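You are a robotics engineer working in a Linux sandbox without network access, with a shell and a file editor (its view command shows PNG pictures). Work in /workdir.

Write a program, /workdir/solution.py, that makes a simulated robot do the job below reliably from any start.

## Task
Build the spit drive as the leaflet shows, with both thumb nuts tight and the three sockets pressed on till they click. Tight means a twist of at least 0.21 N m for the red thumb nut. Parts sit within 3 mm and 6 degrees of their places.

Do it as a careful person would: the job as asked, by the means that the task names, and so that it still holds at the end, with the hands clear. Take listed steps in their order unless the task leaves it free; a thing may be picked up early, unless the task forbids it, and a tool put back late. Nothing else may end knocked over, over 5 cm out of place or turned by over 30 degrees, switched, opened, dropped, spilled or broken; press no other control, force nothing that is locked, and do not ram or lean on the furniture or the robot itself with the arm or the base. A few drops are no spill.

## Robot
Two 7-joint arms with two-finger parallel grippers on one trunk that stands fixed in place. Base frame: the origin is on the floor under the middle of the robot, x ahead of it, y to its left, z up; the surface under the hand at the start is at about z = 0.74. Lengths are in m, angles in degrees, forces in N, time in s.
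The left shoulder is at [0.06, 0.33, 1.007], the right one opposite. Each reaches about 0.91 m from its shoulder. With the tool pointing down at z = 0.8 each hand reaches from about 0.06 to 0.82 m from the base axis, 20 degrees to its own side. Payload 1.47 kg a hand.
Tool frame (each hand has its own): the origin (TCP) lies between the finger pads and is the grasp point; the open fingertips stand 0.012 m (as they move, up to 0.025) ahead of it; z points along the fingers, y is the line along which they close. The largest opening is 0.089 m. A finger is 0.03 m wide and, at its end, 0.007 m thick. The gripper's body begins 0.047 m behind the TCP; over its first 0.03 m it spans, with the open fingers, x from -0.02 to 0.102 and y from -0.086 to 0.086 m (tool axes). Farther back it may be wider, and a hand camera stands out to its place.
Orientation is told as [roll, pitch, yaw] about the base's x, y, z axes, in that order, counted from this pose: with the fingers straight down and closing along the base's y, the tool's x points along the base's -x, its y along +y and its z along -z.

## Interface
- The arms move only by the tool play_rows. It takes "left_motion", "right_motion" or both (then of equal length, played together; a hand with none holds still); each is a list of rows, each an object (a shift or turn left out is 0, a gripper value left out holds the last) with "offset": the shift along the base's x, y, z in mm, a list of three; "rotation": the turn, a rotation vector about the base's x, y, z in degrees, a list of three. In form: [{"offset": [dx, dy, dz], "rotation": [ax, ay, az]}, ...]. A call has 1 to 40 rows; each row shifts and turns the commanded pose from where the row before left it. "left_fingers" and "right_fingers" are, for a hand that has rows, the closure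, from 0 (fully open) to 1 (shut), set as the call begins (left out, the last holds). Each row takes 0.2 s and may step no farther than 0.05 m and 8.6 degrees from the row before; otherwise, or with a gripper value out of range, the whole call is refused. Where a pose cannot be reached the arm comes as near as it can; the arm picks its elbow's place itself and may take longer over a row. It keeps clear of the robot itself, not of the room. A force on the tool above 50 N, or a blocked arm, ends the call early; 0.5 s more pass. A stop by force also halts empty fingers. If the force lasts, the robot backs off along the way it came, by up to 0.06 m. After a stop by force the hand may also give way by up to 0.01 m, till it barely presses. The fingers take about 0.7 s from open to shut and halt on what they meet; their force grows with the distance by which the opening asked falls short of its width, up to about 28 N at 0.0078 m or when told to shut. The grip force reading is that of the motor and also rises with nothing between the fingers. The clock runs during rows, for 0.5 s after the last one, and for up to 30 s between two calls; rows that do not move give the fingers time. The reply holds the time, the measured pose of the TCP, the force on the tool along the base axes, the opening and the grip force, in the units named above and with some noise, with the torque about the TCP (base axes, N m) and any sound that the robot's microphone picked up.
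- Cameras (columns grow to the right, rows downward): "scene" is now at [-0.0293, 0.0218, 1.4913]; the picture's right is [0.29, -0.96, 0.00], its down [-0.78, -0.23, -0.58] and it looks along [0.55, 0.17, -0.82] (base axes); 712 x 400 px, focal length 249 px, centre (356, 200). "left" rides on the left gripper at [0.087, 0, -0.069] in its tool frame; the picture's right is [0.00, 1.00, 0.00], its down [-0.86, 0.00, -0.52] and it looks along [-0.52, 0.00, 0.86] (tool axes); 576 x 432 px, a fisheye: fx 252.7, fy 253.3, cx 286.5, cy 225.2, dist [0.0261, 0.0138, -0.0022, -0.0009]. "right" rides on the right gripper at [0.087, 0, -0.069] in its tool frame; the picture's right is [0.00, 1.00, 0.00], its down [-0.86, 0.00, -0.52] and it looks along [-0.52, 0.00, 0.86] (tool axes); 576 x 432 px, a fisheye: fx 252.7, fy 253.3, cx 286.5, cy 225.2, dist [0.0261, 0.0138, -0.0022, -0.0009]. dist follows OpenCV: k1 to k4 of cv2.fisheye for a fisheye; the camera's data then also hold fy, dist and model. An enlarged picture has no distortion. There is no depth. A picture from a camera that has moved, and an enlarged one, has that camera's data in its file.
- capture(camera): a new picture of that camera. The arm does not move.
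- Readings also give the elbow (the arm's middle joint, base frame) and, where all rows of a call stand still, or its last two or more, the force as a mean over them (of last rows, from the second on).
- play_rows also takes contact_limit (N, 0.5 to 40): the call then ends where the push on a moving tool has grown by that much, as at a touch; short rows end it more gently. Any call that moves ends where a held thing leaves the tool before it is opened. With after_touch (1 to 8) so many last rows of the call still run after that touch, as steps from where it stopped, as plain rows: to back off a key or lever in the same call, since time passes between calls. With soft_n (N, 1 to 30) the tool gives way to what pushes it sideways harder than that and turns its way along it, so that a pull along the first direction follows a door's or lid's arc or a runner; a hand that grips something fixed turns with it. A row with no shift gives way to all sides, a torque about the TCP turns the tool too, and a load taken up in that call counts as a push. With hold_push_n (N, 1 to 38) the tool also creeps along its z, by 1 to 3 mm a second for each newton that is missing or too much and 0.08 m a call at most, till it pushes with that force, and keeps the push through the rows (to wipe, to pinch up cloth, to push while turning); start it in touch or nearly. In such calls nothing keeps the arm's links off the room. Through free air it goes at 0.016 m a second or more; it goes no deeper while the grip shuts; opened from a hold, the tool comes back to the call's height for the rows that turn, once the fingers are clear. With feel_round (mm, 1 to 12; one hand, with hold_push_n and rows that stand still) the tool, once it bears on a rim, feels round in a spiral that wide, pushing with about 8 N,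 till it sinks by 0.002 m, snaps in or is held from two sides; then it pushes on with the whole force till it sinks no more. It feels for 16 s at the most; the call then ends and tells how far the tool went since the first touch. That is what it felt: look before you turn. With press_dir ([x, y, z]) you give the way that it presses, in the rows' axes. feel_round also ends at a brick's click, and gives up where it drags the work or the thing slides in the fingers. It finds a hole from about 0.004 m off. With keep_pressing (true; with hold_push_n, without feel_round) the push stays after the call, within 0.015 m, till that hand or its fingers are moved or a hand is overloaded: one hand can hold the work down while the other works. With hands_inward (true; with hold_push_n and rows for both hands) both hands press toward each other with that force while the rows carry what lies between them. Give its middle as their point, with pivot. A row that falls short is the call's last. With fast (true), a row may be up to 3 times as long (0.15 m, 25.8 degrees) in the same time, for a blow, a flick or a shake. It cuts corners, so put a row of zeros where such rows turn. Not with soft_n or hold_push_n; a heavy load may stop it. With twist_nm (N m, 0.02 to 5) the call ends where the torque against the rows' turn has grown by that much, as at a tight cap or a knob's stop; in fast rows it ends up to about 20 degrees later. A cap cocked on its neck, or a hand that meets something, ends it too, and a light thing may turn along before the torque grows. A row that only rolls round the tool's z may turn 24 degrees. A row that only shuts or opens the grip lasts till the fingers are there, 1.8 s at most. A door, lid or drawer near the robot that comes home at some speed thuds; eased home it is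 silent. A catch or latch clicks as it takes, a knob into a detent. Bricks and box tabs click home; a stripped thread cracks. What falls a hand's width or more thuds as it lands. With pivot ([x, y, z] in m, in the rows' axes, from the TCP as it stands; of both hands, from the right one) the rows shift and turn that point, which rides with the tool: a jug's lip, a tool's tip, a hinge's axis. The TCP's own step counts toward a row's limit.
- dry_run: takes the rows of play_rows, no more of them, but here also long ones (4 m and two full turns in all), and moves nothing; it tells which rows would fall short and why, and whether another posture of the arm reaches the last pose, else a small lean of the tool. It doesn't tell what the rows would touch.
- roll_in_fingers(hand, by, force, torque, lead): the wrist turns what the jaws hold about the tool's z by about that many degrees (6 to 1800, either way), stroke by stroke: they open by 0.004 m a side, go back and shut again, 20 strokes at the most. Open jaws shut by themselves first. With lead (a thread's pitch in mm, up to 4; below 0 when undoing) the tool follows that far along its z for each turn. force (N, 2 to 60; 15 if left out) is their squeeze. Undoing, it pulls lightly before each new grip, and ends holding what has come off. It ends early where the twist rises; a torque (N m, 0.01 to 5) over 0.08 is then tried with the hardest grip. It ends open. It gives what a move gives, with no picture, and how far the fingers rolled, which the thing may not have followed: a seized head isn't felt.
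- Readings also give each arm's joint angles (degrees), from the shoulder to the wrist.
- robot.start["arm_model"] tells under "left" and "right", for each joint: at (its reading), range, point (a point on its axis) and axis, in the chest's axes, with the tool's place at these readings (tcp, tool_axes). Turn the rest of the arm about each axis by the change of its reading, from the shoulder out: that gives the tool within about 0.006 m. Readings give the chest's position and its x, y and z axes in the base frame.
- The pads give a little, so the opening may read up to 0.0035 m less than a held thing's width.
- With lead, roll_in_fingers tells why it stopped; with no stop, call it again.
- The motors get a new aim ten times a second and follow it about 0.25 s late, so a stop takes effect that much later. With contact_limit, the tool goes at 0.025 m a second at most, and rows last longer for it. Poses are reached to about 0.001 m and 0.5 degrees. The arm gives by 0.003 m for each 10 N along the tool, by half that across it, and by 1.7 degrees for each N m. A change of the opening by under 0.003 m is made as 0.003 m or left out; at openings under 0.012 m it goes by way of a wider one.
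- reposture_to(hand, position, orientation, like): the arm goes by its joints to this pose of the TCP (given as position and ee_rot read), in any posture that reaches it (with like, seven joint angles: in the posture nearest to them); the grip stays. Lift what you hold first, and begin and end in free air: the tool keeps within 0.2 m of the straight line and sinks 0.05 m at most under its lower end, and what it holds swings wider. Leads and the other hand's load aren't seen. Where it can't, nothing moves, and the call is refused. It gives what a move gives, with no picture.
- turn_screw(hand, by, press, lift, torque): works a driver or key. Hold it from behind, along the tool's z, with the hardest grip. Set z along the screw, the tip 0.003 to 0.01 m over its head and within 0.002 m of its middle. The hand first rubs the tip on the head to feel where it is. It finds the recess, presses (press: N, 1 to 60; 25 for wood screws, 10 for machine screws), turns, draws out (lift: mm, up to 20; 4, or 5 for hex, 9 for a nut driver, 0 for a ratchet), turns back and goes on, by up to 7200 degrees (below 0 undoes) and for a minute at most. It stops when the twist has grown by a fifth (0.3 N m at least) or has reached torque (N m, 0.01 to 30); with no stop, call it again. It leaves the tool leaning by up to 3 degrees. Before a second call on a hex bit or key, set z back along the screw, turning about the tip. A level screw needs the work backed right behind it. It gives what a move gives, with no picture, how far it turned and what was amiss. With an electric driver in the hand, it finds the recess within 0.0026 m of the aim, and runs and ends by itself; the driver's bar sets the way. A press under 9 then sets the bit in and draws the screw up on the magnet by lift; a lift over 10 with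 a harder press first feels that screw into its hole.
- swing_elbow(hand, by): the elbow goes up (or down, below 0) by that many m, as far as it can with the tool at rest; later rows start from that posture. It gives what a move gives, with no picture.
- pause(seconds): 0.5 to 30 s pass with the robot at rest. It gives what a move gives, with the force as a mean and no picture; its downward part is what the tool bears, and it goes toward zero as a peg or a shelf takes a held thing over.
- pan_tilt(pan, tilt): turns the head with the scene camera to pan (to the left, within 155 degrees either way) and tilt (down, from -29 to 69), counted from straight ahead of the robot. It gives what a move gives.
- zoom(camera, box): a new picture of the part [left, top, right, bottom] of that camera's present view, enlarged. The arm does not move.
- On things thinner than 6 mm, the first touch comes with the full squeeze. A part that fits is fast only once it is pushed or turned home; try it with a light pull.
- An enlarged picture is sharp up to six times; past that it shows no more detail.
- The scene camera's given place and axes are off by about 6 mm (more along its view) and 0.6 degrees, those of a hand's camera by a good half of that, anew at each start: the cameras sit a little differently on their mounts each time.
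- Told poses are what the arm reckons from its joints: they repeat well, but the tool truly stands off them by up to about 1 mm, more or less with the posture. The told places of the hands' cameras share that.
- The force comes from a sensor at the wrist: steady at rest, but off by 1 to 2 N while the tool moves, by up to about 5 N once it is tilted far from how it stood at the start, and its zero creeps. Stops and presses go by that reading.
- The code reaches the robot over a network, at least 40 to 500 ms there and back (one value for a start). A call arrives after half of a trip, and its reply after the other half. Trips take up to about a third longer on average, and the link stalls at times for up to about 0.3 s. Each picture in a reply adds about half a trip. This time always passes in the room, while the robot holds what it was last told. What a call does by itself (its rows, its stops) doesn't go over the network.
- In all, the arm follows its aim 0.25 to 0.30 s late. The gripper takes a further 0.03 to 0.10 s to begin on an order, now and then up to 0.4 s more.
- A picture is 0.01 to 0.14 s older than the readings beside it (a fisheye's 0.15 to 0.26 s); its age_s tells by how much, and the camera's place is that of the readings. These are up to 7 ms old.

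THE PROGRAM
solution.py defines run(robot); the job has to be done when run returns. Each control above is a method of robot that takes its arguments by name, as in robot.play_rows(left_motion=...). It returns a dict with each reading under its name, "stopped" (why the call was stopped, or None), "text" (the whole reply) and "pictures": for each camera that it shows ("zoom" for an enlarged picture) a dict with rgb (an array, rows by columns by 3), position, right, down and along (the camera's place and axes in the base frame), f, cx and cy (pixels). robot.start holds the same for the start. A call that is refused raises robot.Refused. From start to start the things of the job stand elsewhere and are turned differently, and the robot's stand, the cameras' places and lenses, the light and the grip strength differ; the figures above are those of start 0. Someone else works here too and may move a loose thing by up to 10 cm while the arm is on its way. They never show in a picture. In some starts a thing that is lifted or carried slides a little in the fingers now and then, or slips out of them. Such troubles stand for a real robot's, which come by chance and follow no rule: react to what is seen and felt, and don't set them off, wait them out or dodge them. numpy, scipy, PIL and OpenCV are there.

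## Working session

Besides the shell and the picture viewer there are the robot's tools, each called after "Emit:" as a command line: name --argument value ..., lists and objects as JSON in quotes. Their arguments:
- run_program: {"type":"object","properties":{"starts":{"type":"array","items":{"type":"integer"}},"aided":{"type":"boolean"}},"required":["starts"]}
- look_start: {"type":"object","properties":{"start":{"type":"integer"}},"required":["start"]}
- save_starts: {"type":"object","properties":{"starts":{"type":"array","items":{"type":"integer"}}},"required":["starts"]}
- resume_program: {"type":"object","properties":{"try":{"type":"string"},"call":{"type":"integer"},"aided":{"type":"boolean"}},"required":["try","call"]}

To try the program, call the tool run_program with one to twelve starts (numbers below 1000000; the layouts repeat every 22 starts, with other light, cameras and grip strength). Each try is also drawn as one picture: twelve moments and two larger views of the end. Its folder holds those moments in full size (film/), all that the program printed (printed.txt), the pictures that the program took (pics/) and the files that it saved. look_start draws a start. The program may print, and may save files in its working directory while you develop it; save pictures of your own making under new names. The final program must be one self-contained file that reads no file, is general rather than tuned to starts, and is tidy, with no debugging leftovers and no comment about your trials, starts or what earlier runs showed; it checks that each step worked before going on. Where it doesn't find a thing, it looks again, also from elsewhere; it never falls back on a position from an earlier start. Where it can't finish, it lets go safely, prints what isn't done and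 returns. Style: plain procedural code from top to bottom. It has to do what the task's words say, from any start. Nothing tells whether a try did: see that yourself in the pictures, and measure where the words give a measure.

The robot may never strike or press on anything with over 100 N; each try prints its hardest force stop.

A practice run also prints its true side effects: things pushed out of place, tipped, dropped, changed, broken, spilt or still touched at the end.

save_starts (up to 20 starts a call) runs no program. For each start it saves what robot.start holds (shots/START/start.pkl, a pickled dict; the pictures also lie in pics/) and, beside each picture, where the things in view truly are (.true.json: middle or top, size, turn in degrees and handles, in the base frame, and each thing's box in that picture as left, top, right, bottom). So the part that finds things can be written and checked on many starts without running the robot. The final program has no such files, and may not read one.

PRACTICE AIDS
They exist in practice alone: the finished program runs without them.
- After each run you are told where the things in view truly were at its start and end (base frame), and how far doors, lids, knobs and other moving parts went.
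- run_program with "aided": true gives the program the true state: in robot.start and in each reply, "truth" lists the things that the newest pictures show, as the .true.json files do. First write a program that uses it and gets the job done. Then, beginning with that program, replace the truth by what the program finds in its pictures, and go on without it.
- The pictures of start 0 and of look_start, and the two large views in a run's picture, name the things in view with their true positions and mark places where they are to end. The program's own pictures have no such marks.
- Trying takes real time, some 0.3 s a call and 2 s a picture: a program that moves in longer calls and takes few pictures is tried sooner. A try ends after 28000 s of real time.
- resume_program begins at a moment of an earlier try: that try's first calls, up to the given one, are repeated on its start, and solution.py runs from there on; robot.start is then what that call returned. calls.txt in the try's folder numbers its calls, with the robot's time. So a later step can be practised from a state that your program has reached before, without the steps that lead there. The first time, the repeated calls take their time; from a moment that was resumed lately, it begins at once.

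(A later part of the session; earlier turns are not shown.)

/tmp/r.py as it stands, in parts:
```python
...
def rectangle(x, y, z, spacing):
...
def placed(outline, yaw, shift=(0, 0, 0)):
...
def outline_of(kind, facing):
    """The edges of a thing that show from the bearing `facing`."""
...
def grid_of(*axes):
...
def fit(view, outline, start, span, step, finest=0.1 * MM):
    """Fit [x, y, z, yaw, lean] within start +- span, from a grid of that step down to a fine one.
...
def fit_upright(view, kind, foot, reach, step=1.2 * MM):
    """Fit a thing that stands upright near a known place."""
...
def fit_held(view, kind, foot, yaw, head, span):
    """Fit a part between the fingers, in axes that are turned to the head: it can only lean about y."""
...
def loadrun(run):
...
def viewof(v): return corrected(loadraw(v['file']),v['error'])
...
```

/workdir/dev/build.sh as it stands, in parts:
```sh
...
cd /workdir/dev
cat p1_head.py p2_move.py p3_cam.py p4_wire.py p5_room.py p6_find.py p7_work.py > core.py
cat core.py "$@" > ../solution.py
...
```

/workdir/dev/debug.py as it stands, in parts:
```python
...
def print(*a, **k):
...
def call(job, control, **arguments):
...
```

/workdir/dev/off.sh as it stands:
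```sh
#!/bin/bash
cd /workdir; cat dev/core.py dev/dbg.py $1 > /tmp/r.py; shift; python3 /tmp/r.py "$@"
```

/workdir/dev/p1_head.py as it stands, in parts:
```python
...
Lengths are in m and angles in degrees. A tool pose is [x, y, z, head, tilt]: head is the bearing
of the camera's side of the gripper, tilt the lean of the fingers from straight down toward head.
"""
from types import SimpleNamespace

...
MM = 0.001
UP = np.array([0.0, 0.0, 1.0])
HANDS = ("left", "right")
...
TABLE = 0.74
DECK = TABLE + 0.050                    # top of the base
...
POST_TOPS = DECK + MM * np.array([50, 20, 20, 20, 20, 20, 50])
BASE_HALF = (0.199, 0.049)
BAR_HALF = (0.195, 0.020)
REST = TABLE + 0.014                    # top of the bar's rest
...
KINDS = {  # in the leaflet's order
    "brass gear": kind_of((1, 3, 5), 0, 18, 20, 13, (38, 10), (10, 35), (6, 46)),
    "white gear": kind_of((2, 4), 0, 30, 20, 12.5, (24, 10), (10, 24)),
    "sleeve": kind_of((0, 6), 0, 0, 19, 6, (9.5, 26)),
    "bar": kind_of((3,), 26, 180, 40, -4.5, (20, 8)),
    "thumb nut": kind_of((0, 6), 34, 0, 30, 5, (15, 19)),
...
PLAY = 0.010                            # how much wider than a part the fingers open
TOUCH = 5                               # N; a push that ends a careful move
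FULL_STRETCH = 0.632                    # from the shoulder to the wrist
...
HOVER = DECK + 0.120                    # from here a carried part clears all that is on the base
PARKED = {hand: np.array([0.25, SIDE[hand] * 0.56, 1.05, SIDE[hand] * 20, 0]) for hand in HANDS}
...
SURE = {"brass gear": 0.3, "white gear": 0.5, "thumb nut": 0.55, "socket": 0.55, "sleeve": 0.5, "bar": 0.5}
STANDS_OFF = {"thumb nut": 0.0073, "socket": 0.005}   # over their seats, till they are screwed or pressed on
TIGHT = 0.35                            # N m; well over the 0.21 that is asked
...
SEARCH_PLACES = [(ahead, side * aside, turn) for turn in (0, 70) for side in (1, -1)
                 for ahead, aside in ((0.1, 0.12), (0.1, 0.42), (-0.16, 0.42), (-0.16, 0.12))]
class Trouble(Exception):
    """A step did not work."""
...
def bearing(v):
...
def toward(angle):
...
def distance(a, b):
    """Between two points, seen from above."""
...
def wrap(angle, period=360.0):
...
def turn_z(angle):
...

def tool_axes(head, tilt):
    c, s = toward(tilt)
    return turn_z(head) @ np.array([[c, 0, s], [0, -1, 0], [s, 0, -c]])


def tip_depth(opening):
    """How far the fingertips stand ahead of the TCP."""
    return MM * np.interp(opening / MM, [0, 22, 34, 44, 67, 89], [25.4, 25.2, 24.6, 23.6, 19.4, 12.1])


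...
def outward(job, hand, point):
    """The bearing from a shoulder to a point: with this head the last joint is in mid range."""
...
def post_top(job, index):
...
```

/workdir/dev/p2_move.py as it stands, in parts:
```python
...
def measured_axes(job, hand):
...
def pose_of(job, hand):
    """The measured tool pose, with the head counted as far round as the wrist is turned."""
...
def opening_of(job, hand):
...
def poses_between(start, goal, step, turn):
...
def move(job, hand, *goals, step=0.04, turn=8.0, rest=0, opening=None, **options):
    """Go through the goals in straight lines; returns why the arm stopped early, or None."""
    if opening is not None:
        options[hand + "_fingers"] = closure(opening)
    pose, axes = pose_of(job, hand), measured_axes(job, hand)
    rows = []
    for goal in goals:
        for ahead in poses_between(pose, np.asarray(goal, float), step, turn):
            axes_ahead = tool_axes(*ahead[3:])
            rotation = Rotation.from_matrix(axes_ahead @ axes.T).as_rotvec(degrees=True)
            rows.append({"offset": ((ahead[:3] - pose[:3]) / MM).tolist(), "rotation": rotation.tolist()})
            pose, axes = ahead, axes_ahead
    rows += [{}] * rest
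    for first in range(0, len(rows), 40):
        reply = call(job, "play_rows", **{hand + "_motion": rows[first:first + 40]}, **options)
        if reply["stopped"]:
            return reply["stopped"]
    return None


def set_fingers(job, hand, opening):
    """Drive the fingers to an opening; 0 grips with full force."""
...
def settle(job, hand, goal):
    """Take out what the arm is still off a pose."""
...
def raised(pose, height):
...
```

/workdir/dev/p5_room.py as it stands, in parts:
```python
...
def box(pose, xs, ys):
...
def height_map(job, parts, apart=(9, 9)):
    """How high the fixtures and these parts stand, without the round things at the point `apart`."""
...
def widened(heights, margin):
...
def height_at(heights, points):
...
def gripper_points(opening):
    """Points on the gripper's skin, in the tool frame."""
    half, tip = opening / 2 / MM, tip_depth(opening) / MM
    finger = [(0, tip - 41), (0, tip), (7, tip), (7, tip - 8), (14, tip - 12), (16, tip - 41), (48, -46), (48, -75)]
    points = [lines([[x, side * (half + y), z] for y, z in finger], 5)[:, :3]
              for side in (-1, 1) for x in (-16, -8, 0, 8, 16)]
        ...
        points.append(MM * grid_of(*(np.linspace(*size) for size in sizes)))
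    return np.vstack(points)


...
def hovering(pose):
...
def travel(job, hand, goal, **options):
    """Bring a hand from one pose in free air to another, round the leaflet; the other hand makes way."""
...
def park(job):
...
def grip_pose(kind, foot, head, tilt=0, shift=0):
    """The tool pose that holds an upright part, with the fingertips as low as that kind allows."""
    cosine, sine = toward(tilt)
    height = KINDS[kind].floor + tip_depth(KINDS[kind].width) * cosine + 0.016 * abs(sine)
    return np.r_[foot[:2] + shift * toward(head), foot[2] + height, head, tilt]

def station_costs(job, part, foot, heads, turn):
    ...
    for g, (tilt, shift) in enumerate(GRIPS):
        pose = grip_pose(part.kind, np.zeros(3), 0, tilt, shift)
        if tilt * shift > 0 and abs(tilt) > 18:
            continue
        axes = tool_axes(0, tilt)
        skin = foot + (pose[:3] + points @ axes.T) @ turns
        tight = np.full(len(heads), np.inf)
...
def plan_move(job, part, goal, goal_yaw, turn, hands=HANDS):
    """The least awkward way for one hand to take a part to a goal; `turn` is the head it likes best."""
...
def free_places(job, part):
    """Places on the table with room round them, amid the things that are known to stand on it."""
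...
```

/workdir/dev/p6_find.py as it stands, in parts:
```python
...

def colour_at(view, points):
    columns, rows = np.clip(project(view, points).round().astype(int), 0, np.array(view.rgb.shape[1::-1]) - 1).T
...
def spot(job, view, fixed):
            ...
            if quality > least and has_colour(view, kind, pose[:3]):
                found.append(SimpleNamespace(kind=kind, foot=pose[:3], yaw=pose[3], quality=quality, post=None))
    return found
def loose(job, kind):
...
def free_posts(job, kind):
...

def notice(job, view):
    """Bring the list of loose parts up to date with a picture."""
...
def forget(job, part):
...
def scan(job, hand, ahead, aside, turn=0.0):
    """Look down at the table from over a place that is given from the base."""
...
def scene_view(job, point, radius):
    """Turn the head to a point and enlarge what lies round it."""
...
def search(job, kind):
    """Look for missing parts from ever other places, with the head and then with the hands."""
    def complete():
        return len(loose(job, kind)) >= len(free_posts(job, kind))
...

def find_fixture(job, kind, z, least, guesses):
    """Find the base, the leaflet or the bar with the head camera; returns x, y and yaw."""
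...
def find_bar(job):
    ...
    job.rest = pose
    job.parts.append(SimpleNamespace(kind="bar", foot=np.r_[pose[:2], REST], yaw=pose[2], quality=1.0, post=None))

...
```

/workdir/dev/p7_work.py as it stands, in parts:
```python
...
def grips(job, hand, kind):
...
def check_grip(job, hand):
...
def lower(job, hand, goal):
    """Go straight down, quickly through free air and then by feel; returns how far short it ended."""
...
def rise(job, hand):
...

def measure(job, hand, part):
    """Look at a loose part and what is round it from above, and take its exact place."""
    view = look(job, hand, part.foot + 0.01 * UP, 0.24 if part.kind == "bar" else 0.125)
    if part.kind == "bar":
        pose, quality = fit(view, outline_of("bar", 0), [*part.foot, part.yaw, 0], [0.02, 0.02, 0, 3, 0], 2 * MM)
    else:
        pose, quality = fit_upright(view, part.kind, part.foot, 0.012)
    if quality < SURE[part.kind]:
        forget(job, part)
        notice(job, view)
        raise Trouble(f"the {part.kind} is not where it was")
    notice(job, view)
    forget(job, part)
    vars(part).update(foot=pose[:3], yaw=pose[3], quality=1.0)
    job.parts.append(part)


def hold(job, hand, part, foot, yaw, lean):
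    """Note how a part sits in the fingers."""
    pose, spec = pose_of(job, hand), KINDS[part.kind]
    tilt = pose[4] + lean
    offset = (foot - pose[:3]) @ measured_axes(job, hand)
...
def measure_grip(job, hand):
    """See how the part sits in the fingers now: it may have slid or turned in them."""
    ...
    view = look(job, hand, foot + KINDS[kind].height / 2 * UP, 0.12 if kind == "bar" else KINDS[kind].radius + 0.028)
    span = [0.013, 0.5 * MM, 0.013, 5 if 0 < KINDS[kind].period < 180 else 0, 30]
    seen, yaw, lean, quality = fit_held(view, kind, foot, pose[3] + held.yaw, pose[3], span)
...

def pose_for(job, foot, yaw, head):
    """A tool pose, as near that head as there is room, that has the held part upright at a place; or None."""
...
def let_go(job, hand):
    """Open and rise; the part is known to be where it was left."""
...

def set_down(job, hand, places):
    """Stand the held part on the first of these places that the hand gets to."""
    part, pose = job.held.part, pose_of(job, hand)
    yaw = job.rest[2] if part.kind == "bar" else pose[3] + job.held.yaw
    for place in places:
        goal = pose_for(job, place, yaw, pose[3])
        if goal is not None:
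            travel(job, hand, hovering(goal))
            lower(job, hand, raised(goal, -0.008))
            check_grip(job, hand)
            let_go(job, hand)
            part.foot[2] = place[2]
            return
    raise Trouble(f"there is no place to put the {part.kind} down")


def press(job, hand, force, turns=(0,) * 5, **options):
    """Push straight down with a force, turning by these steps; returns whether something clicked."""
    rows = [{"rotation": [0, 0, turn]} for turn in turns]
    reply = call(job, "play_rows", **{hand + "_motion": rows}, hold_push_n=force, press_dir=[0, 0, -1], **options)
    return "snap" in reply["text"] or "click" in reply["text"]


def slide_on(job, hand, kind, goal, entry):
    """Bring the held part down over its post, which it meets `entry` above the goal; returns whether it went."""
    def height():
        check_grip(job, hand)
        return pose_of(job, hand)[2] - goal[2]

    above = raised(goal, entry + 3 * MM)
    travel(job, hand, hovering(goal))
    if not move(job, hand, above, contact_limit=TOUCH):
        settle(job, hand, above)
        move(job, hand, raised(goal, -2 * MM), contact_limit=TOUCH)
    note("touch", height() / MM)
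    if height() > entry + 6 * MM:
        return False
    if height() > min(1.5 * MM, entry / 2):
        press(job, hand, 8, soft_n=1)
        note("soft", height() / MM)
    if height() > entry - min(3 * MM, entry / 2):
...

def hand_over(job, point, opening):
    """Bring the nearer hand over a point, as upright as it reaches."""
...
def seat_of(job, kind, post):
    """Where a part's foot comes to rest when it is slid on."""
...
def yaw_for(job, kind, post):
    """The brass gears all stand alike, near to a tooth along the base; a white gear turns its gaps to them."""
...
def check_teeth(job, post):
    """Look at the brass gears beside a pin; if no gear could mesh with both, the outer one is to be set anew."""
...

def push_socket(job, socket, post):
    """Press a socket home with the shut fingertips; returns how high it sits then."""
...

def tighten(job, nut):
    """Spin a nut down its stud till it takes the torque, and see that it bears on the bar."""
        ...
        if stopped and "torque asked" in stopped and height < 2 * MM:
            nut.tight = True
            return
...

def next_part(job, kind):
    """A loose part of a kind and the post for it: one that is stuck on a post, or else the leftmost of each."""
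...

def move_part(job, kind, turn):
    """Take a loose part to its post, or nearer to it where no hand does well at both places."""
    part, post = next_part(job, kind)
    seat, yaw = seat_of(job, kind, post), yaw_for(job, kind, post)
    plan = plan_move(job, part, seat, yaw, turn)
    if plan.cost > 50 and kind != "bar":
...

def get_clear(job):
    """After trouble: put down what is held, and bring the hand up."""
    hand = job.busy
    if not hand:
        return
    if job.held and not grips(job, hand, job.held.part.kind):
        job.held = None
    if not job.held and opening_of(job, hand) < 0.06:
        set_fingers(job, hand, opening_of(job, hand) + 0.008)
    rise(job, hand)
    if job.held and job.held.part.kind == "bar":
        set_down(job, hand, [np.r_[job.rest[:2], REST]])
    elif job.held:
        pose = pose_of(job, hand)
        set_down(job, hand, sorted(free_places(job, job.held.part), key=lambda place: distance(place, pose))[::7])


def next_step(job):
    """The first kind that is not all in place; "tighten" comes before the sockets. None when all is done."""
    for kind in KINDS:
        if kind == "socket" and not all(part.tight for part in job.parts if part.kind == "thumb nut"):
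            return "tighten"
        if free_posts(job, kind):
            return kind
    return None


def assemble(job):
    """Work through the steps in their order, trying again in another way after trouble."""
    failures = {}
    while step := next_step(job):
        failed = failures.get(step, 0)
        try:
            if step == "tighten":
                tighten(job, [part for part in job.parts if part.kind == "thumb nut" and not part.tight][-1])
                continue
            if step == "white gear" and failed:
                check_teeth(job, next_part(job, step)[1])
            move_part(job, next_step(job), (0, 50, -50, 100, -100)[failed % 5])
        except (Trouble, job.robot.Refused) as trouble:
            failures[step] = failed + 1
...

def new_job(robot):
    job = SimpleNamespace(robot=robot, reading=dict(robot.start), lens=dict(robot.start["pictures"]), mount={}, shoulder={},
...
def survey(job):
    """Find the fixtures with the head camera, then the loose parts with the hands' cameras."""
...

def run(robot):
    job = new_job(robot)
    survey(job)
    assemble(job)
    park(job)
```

View /tmp/g.png

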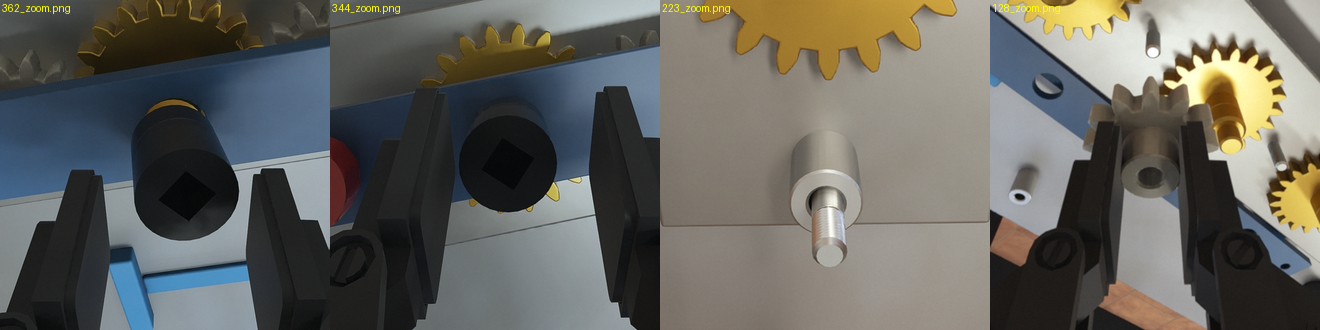

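```bash
cd /workdir/dev; cp p7_work.py old_p7.py; python3 - <<'E'
def sub(f,a,b):
    s=open(f).read(); assert s.count(a)==1,(f,a,s.count(a)); open(f,'w').write(s.replace(a,b))
def cut(f,a,b,new):
    s=open(f).read(); i=s.index(a); j=s.index(b,i) if b else len(s); open(f,'w').write(s[:i]+new+s[j:])
# roll
cut('p1_head.py','def tool_axes','def tip_depth','''def tool_axes(head, tilt, roll=0.0):
    c, s = toward(tilt)
    turn = Rotation.from_euler("ZX", [head, roll], degrees=True).as_matrix()
    return turn @ np.array([[c, 0, s], [0, -1, 0], [s, 0, -c]])


''')
sub('p1_head.py','''of the camera's side of the gripper, tilt the lean of the fingers from straight down toward head.
''','''of the camera's side of the gripper, tilt the lean of the fingers from straight down toward head.
A sixth value, where given, is their lean to the left of that.
''')
sub('p2_move.py','''    rows = []
    for goal in goals:
        for ahead in poses_between(pose, np.asarray(goal, float), step, turn):''','''    pose, rows = np.r_[pose, -np.degrees(np.arcsin(axes[2, 1]))], []
    for goal in goals:
        for ahead in poses_between(pose, np.r_[goal, 0][:6], step, turn):''')
sub('p5_room.py','[(0, tip - 41), (0, tip), (7, tip), (7, tip - 8), (14, tip - 12), (16, tip - 41), (48, -46), (48, -75)]',
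 '[(0, tip - 41), (0, tip), (7, tip), (7, tip - 6), (15, tip - 9), (15, tip - 41), (48, -46), (48, -75)]')
sub('p5_room.py','''    height = KINDS[kind].floor + tip_depth(KINDS[kind].width) * cosine + 0.016 * abs(sine)
    return np.r_[foot[:2] + shift * toward(head), foot[2] + height, head, tilt]''','''    tips = max(foot[2] + KINDS[kind].floor, TABLE + 2 * MM)
    z = tips + tip_depth(KINDS[kind].width) * cosine + 0.016 * abs(sine)
    return np.r_[foot[:2] + shift * toward(head), z, head, tilt]''')
sub('p5_room.py','''        pose = grip_pose(part.kind, np.zeros(3), 0, tilt, shift)
        if tilt * shift > 0 and abs(tilt) > 18:
            continue
        axes = tool_axes(0, tilt)
        skin = foot + (pose[:3] + points @ axes.T) @ turns''','''        if tilt * shift > 0 and abs(tilt) > 18:
            continue
        axes = tool_axes(0, tilt)
        skin = foot + (grip_pose(part.kind, foot, 0, tilt, shift)[:3] - foot + points @ axes.T) @ turns''')
f='p7_work.py'
cut(f,'def measure(job','def hold','''def measure(job, hand, part):
    """Look at a loose part and what is round it from above, and take its exact place."""
    view = look(job, hand, part.foot + 0.01 * UP, 0.24 if part.kind == "bar" else 0.125)
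    if part.kind == "bar":
        fits = [fit(view, outline_of("bar", 0), [*part.foot[:2], z, part.yaw, 0], [0.02, 0.02, 0, 3, 0], 2 * MM)
                for z in (REST, TABLE)]
        pose, quality = max(fits, key=lambda found: found[1])
    else:
        pose, quality = fit_upright(view, part.kind, part.foot, 0.012)
    note("measure", part.kind, (pose[:3] - part.foot) / MM, quality)
    if quality < min(SURE[part.kind], 1 if part.foot[2] < DECK else ON_POST):
        forget(job, part)
        notice(job, view)
        raise Trouble(f"the {part.kind} is not where it was")
    notice(job, view)
    forget(job, part)
    vars(part).update(foot=pose[:3], yaw=pose[3], quality=1.0)
    job.parts.append(part)


''')
cut(f,'    span = [0.013, 0.5 * MM, 0.013','def pose_for','''    turn = 5 if 0 < KINDS[kind].period < 180 else 0
    fits = [fit_held(view, kind, foot, pose[3] + held.yaw, pose[3], [slid, 0.5 * MM, slid, turn, leant])
            for slid, leant in ((0.5 * MM, 0), (1.5 * MM, 30), (13 * MM, 30))]
    seen, yaw, lean, quality = fits[np.argmax([found[3] - 0.08 * freedom for freedom, found in enumerate(fits)])]
    note("grip", kind, (seen - foot) @ turn_z(pose[3]) / MM, yaw - pose[3] - held.yaw, lean, quality, np.array([f[3] for f in fits]))
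    if quality < 0.33:
        raise Trouble(f"the {kind} is not to be made out in the fingers")
    if np.linalg.norm(seen - foot) > 2.4 * MM or abs(lean) > 0.5:
        across = measured_axes(job, hand)[:, 1]
        hold(job, hand, held.part, seen - (seen - foot) @ across * across, yaw, lean)
    job.held.yaw = yaw - pose[3]


''')
cut(f,'def set_down','def hand_over','''def set_down(job, hand, places):
    """Stand the held part on the first of these places that the hand gets down to."""
    part, pose = job.held.part, pose_of(job, hand)
    yaw = job.rest[2] if part.kind == "bar" else pose[3] + job.held.yaw
    goals = (pose_for(job, place, yaw, pose[3]) for place in places)
    for _, goal in zip(range(4), (goal for goal in goals if goal is not None)):
        travel(job, hand, hovering(goal))
        short = lower(job, hand, raised(goal, -0.008))
        check_grip(job, hand)
        if short < 0.018:
            let_go(job, hand)
            part.foot[2] = REST if part.kind == "bar" else TABLE
            return
        rise(job, hand)
    raise Trouble(f"there is no place to put the {part.kind} down")


def press(job, hand, force, turns=(0,) * 5, **options):
    """Push straight down with a force, turning by these steps."""
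    rows = [{"rotation": [0, 0, turn]} for turn in turns]
    call(job, "play_rows", **{hand + "_motion": rows}, hold_push_n=force, press_dir=[0, 0, -1], **options)


def slide_on(job, hand, kind, goal, entry):
    """Bring the held part down over its post, which it meets `entry` above the goal; returns whether it went.

    Where it catches, the hand first gives way sideways, then feels round for the hole, then wiggles it.
    """
    def height():
        check_grip(job, hand)
        return pose_of(job, hand)[2] - goal[2]

    above = raised(goal, entry + 3 * MM)
    travel(job, hand, hovering(goal))
    if not move(job, hand, above, contact_limit=TOUCH):
        settle(job, hand, above)
        move(job, hand, raised(goal, -2 * MM), contact_limit=TOUCH)
    note("touch", height() / MM)
    stalls = 0
    while 2 * MM < height() < entry + 6 * MM and stalls < 3:
        before = height()
        at_teeth = kind == "white gear" and before < 13 * MM
        if stalls == 0:
            press(job, hand, 8, soft_n=1)
        elif stalls == 1 and not at_teeth:
            press(job, hand, 8, feel_round=4 if before > entry - 4 * MM else 2)
        else:
            twist = 0.2 if kind == "bar" else 2
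            press(job, hand, 4 if at_teeth else 8, [twist] * 4 + [-twist] * 8 + [twist] * 4, twist_nm=0.15)
        note("help", stalls, height() / MM)
        stalls = stalls + 1 if height() > before - 1.5 * MM else 0
        if not stalls and height() > MM:
            move(job, hand, raised(pose_of(job, hand), -height() - 2 * MM), contact_limit=TOUCH)
            note("touch", height() / MM)
    return height() < 2.5 * MM


def height_on_post(job, hand, part, post):
    """Look how high over its seat a part is on a post: inf if it is perched askew, None if it isn't there."""
    spec = KINDS[part.kind]
    seat = np.r_[post_top(job, post)[:2], spec.seat]
    view = look(job, hand, seat + spec.height / 2 * UP, 0.22 if part.kind == "bar" else spec.radius + 0.035)
    outline = outline_of(part.kind, bearing(view.position - seat))
    turn = 1 if part.kind == "bar" else spec.period / 2
    (pose, quality), (perched, perched_quality) = (
        fit(view, outline, [*seat + 0.013 * UP, part.yaw, 0], [aside, aside, 0.016, turn, 0], step)
        for aside, step in ((0.5 * MM, 0.8 * MM), (6 * MM, 1.5 * MM)))
    note("seat", part.kind, (pose[:3] - seat) / MM, wrap(pose[3] - job.base[2], spec.period or 360), quality, (perched[:3] - seat) / MM, perched_quality)
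    if perched_quality > max(quality + 0.12, ON_POST) and distance(perched, seat) > 2.5 * MM:
        vars(part).update(foot=perched[:3], yaw=perched[3])
        return np.inf
    if quality < ON_POST:
        return None
    vars(part).update(foot=np.r_[seat[:2], pose[2]], yaw=pose[3])
    return pose[2] - seat[2]


''')
cut(f,'def push_socket','def tighten','''def press_home(job, socket):
    """Press a socket down with the shut fingertips till it clicks, and see that it is home."""
    seat = KINDS["socket"].seat
    for _ in range(3):
        hand = hand_over(job, socket.foot, 0)
        home = np.r_[socket.foot[:2], seat + KINDS["socket"].height + tip_depth(0), pose_of(job, hand)[3:]]
        touch = lower(job, hand, home)
        move(job, hand, raised(home, -9 * MM), step=MM, contact_limit=40)
        clicked = "snap" in job.reading["text"] or "click" in job.reading["text"]
        sunk = pose_of(job, hand)[2] - home[2]
        note("press", touch / MM, sunk / MM, clicked, job.reading[hand + "_force"])
        rise(job, hand)
        hand_over(job, socket.foot, 0.06)
        height = height_on_post(job, hand, socket, socket.post)
        if height is None:
            forget(job, socket)
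            raise Trouble("the socket came off its spindle")
        if height < (3 if clicked else 2) * MM and (clicked or sunk < 1.5 * MM):
            socket.fast = True
            return
    socket.post = None
    raise Trouble("the socket does not click home")


''')
sub(f,'nut.tight = True','nut.fast = True')
cut(f,'def next_part','def move_part','''def check_post(job, hand, part, post):
    """Look at a part that should be on a post: it counts as placed, as still loose, or as lost."""
    height = height_on_post(job, hand, part, post)
    if height is None:
        forget(job, part)
    elif height < STANDS_OFF.get(part.kind, 0) + 4 * MM:
        part.post, part.fast = post, part.kind not in STANDS_OFF


def look_for(job, kind):
    """Look for missing parts of a kind: on the posts that count as free, then all over the table."""
    for post in free_posts(job, kind):
        seat = seat_of(job, kind, post)
        if missing(job, kind) and all(distance(part.foot, seat) > 0.01 for part in loose(job, kind)):
            part = new_part(kind, seat, yaw_for(job, kind, post))
            hand = hand_over(job, seat, 0.06)
            job.parts.append(part)
            check_post(job, hand, part, post)
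    if kind == "bar" and missing(job, kind):
        park(job)
        find_bar(job)
    search(job, kind)


def next_part(job, kind):
    """A loose part of a kind and the post for it: one that is stuck on a post, or else the leftmost of each."""
    if not loose(job, kind):
        raise Trouble(f"no loose {kind} is to be seen")
    for part in loose(job, kind):
        for post in free_posts(job, kind):
            if distance(part.foot, post_top(job, post)) < 0.01:
                return part, post
    return (max(loose(job, kind), key=lambda part: part.foot[1]),
            max(free_posts(job, kind), key=lambda post: post_top(job, post)[1]))


def way_out(job, bar):
    """The least shift and turn that give the fingers room beside the bar, and the bar room to rise."""
    heights = widened(height_map(job, [part for part in job.parts if part is not bar]), 6 * MM)
    outline = np.vstack([rectangle(*BAR_HALF, 0, 6), rectangle(0.016, BAR_HALF[1] + 0.021, 0, 6)])
    back = np.r_[toward(wrap(job.base[2] + 90 - 180, 180) + 180), 0]
    for pull, turn in sorted(grid_of(np.arange(0, 25, 3), np.arange(-8, 9)), key=lambda way: way[0] + 1.8 * abs(way[1])):
        if height_at(heights, placed(outline, bar.yaw + turn, bar.foot + pull * MM * back)).max() < REST + 6 * MM:
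            return pull * MM * back, turn
    return np.zeros(3), 0


def draw_out(job, bar):
    """Where the bar lies too near the base's deck, reach in at a slant and draw it back along its rest."""
    hand = min(HANDS, key=lambda hand: distance(job.shoulder[hand], bar.foot))
    out = outward(job, hand, bar.foot)
    travel(job, hand, np.r_[bar.foot[:2], HOVER, out + wrap(bar.yaw - out, 180), 0], opening=0.06, rest=2)
    measure(job, hand, bar)
    shift, turn = way_out(job, bar)
    note("way out", shift / MM, turn)
    if not shift.any() and not turn:
        return
    head, opening = out + wrap(bar.yaw - out, 180), KINDS["bar"].width + PLAY
    roll = SLANT * np.sign((job.base[:2] - bar.foot[:2]) @ toward(head + 90))
    _, across, pointing = tool_axes(head, 0, roll).T
    across *= np.sign(across[2])
    middle = bar.foot + KINDS["bar"].height / 2 * UP
    edge = box(job.base, (-1, 1), (-BASE_HALF[1], BASE_HALF[1])).reshape(2, 2, 2)
    room = min((np.r_[np.interp(middle[1], *side[side[:, 1].argsort()].T[::-1]), middle[1], DECK - 3 * MM] - middle) @ across
               for side in edge) - 2.5 * MM - BAR_HALF[1] - FINGER
    play = np.clip(room / 2, 1.5 * MM, PLAY / 2)
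    grip = np.r_[middle + (play - PLAY / 2) * across + (7 * MM - tip_depth(opening)) * pointing, head, 0, roll]
    withdraw = np.r_[-0.06 * pointing, 0, 0, 0]
    note("slant", room / MM, play / MM, grip)
    stopped = move(job, hand, grip + withdraw, opening=opening, contact_limit=TOUCH)
    stopped = stopped or move(job, hand, grip + withdraw / 5, contact_limit=TOUCH) or move(job, hand, grip, contact_limit=TOUCH)
    if not stopped:
        set_fingers(job, hand, 0)
        grip += np.r_[shift, turn, 0, 0]
        move(job, hand, grip + np.r_[-shift + 2 * MM * UP, -turn, 0, 0], grip + np.r_[2 * MM * UP, 0, 0, 0], grip,
             turn=1.0, contact_limit=3 * TOUCH)
        set_fingers(job, hand, opening)
        bar.foot, bar.yaw = bar.foot + shift, bar.yaw + turn
    move(job, hand, grip + withdraw, step=0.015)
    move(job, hand, hovering(grip[:5]))
    if stopped:
        raise Trouble("something is in the fingers' way to the bar")


def put_on(job, hand, post, head):
    """Set the held part on its post, let go and see that it is home."""
    part = job.held.part
    kind, seat = part.kind, seat_of(job, part.kind, post)
    top = {"bar": POST_TOPS[0], "socket": DECK + KINDS["brass gear"].height}.get(kind, POST_TOPS[post])
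    for _ in range(3):
        measure_grip(job, hand)
        goal = pose_for(job, seat, yaw_for(job, kind, post), head)
        if goal is None:
            raise Trouble(f"the {kind} has turned too far in the fingers")
        if slide_on(job, hand, kind, goal, top - seat[2]):
            break
        rise(job, hand)
        check_grip(job, hand)
    else:
        raise Trouble(f"the {kind} does not go down over its post")
    let_go(job, hand)
    check_post(job, hand, part, post)
    if part.post is None:
        raise Trouble(f"the {kind} does not sit right on its post")


''')
sub(f,'''    seat, yaw = seat_of(job, kind, post), yaw_for(job, kind, post)
    plan =''','''    if kind == "bar" and part.foot[2] < DECK:
        draw_out(job, part)
    seat, yaw = seat_of(job, kind, post), yaw_for(job, kind, post)
    plan =''')
cut(f,'def get_clear','def new_job','''def get_clear(job):
    """After trouble: bring the hand up, and put down what it holds."""
    hand = job.busy
    if not hand:
        return
    if job.held and not grips(job, hand, job.held.part.kind):
        job.held = None
    pose = pose_of(job, hand)
    if not job.held and job.reading[hand + "_finger_force"] > 8 and opening_of(job, hand) > 0.005:
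        set_fingers(job, hand, opening_of(job, hand) + PLAY)
    rise(job, hand)
    if job.held and job.held.part.kind == "bar":
        set_down(job, hand, [np.r_[job.rest[:2], REST] - (back, 0, 0) for back in (0, 0.02)])
    elif job.held:
        set_down(job, hand, sorted(free_places(job, job.held.part), key=lambda place: distance(place, pose))[::7])


def undone(job):
    """The kinds that are not all in place and fast, in the leaflet's order."""
    return [kind for kind, spec in KINDS.items()
            if sum(part.kind == kind and part.post is not None and part.fast for part in job.parts) < len(spec.posts)]


def work_on(job, kind, failures):
    """Do the next thing that a kind of part needs; after failures the hand comes from other sides."""
    placed_parts = [part for part in job.parts if part.kind == kind and part.post is not None and not part.fast]
    if placed_parts:
        (tighten if kind == "thumb nut" else press_home)(job, placed_parts[0])
        return
    if missing(job, kind):
        look_for(job, kind)
    if kind == "white gear" and failures > 1 and loose(job, kind):
        check_teeth(job, next_part(job, kind)[1])
    if undone(job)[:1] == [kind] and free_posts(job, kind):
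        move_part(job, kind, (0, 50, -50, 100, -100)[failures % 5])


def assemble(job):
    """Work through the steps in their order, trying again after trouble."""
    failures = dict.fromkeys(KINDS, 0)
    while undone(job):
        kind = undone(job)[0]
        try:
            get_clear(job)
            work_on(job, kind, failures[kind])
        except (Trouble, job.robot.Refused) as trouble:
            failures[kind] += 1
            if failures[kind] > 11:
                raise
            print(f"{trouble}; trying again")


def wind_up(job):
    """Leave the hands empty and clear of the work."""
    try:
        get_clear(job)
        park(job)
    except (Trouble, job.robot.Refused):
        if job.held:
            lower(job, job.busy, raised(pose_of(job, job.busy), -0.16))
            let_go(job, job.busy)


''')
cut(f,'def run(robot)',None,'''def run(robot):
    job = new_job(robot)
    try:
        survey(job)
        assemble(job)
    except (Trouble, robot.Refused) as trouble:
        print(f"Giving up: {trouble}.")
    wind_up(job)
    print("Not done: " + ", ".join(undone(job)) if undone(job) else "The spit drive is built.")
''')
g='p6_find.py'
sub(g,'SimpleNamespace(kind=kind, foot=pose[:3], yaw=pose[3], quality=quality, post=None)','new_part(kind, pose[:3], pose[3], quality)')
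sub(g,'SimpleNamespace(kind="bar", foot=np.r_[pose[:2], REST], yaw=pose[2], quality=1.0, post=None)','new_part("bar", np.r_[pose[:2], REST], pose[2])')
sub(g,'def colour_at','''def new_part(kind, foot, yaw, quality=1.0):
    """A part is loose till it has a post, and fast once it is screwed or pressed down where it needs that."""
    return SimpleNamespace(kind=kind, foot=foot, yaw=yaw, quality=quality, post=None, fast=False)


def colour_at''')
sub(g,'def notice','''def missing(job, kind):
    return len(loose(job, kind)) < len(free_posts(job, kind))


def notice''')
cut(g,'    def complete():','def find_fixture','''    if missing(job, kind):
        park(job)
    for aside in (0, 0.35, -0.35):
        if missing(job, kind):
            notice(job, scene_view(job, np.r_[job.base[:2] + (-0.04, aside), TABLE], 0.33))
    for ahead, aside, turn in SEARCH_PLACES:
        if missing(job, kind):
            scan(job, "left" if job.base[1] + aside > 0 else "right", ahead, aside, turn)


''')
sub('p1_head.py','STANDS_OFF =','''ON_POST = 0.42                          # least quality where a post or the fingers hide some of a part
STANDS_OFF =''')
sub('p1_head.py','TOUCH = 5 ','''FINGER = 0.015                          # its thickness
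SLANT = 12                              # of the fingers that reach under the deck's edge
TOUCH = 5 ''')
E
./build.sh debug.py; cd ..; cat > /tmp/a.py <<'E'
note=lambda *a:None
for s in (10,16,3,14,5):
    V,S=loadrun(f'017_start{s}'); job=SimpleNamespace(**pickle.loads(S[1])); b=loose(job,'bar')[0]
    sh,t=way_out(job,b); b.foot=b.foot+sh; b.yaw+=t
    job.reading={h+k:v for h in HANDS for k,v in (('_position',PARKED[h][:3]),('_ee_rot',[0,0,0]),('_joint angles',[0]*7))}
    print(s,sh*1000,t,plan_move(job,b,seat_of(job,'bar',3),90,0).cost)
# false positives on empty posts
V,S=loadrun('016_start8'); job=SimpleNamespace(**pickle.loads(S[246]))
def test(v,kind,post):
    global look,note
    look=lambda *a:viewof(v); out=[]; note=lambda *a:out.append(a)
    h=height_on_post(job,'left',new_part(kind,None,90),post); print(v['n'],kind,post,h,*out[0][2:])
test(V[189],'thumb nut',6); test(V[189],'sleeve',6); test(V[246],'sleeve',0); test(V[94],'white gear',2); test(V[94],'socket',1); test(V[94],'sleeve',0); test(V[55],'white gear',4);test(V[13],'brass gear',1)
V,S=loadrun('016_start12'); job=SimpleNamespace(**pickle.loads(S[299]))
test(V[316],'socket',3); test(V[299],'socket',5); 
E
dev/off.sh /tmp/a.py
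```

```text
10 [-15.     0.01   0.  ] 2 101.32700087971818
16 [-12.    -0.03   0.  ] 0 45.2583715441502
3 [-0.  0.  0.] 0 17.395274995867627
14 [-0.  0.  0.] 0 18.857231285146998
5 [-0.  0.  0.] 0 20.389414173951657
189 thumb nut 6 None [ 0.6  0.3 -3.1] -0.004520380422206927 0.15981104969978333 [-5.53 -8.34  6.53] 0.09879019111394882
189 sleeve 6 -0.0010999999999999899 [ 0.8  0.6 -1.1] -0.004520380422206927 0.5503302812576294 [ 0.84  0.66 -1.25] 0.5493229627609253
246 sleeve 0 -0.0010999999999999899 [ 0.1 -0.3 -1.1] -0.004520380422206927 0.5806625485420227 [ 0.19 -0.09 -0.69] 0.5736095309257507
94 white gear 2 None [-0.8  0.8 24.8] 0.3587132930018555 0.1669742465019226 [ 1.97 -0.28 19.  ] 0.1504296064376831
94 socket 1 None [ 0.3  0.1 28.5] 44.47228299412134 0.16572709381580353 [ 2.72  2.81 -4.81] 0.25504761934280396
94 sleeve 0 None [-1.5 -0.1 21.2] -0.004520380422206927 0.12102780972296992 [ 5.25 -4.31 24.53] 0.16815415181127594
55 white gear 4 None [ 1.3  0.8 -3.5] -14.385472423186869 0.10105868464996738 [6.28 3.   6.34] 0.09489256212406832
13 brass gear 1 None [ 0.9 -0.2 14.2] -8.312969888250336 0.02925509586930275 [-7.12  4.41 -2.94] 0.06548647582530975
316 socket 3 None [ 1.6 -2.2  7.2] -1.315858271339323 0.3831682503223419 [ 4.69 -3.28  9.34] 0.4853387176990509
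299 socket 5 0.0025000000000000577 [ 1.2 -0.7  2.5] 0.9282429707606354 0.9093655943870544 [ 0.66 -0.56  0.81] 0.839999258518219
```

```bash
cd /workdir; wc -l dev/p*.py dev/debug.py; cat dev/build.sh
```

```text
  137 dev/p1_head.py
   75 dev/p2_move.py
   46 dev/p3_cam.py
  179 dev/p4_wire.py
  192 dev/p5_room.py
  215 dev/p6_find.py
  517 dev/p7_work.py
    2 dev/parts_tmp.py
   53 dev/debug.py
 1416 total
#!/bin/bash
cd /workdir/dev
cat p1_head.py p2_move.py p3_cam.py p4_wire.py p5_room.py p6_find.py p7_work.py > core.py
cat core.py "$@" > ../solution.py
python3 -m py_compile ../solution.py && rm -rf ../__pycache__
```

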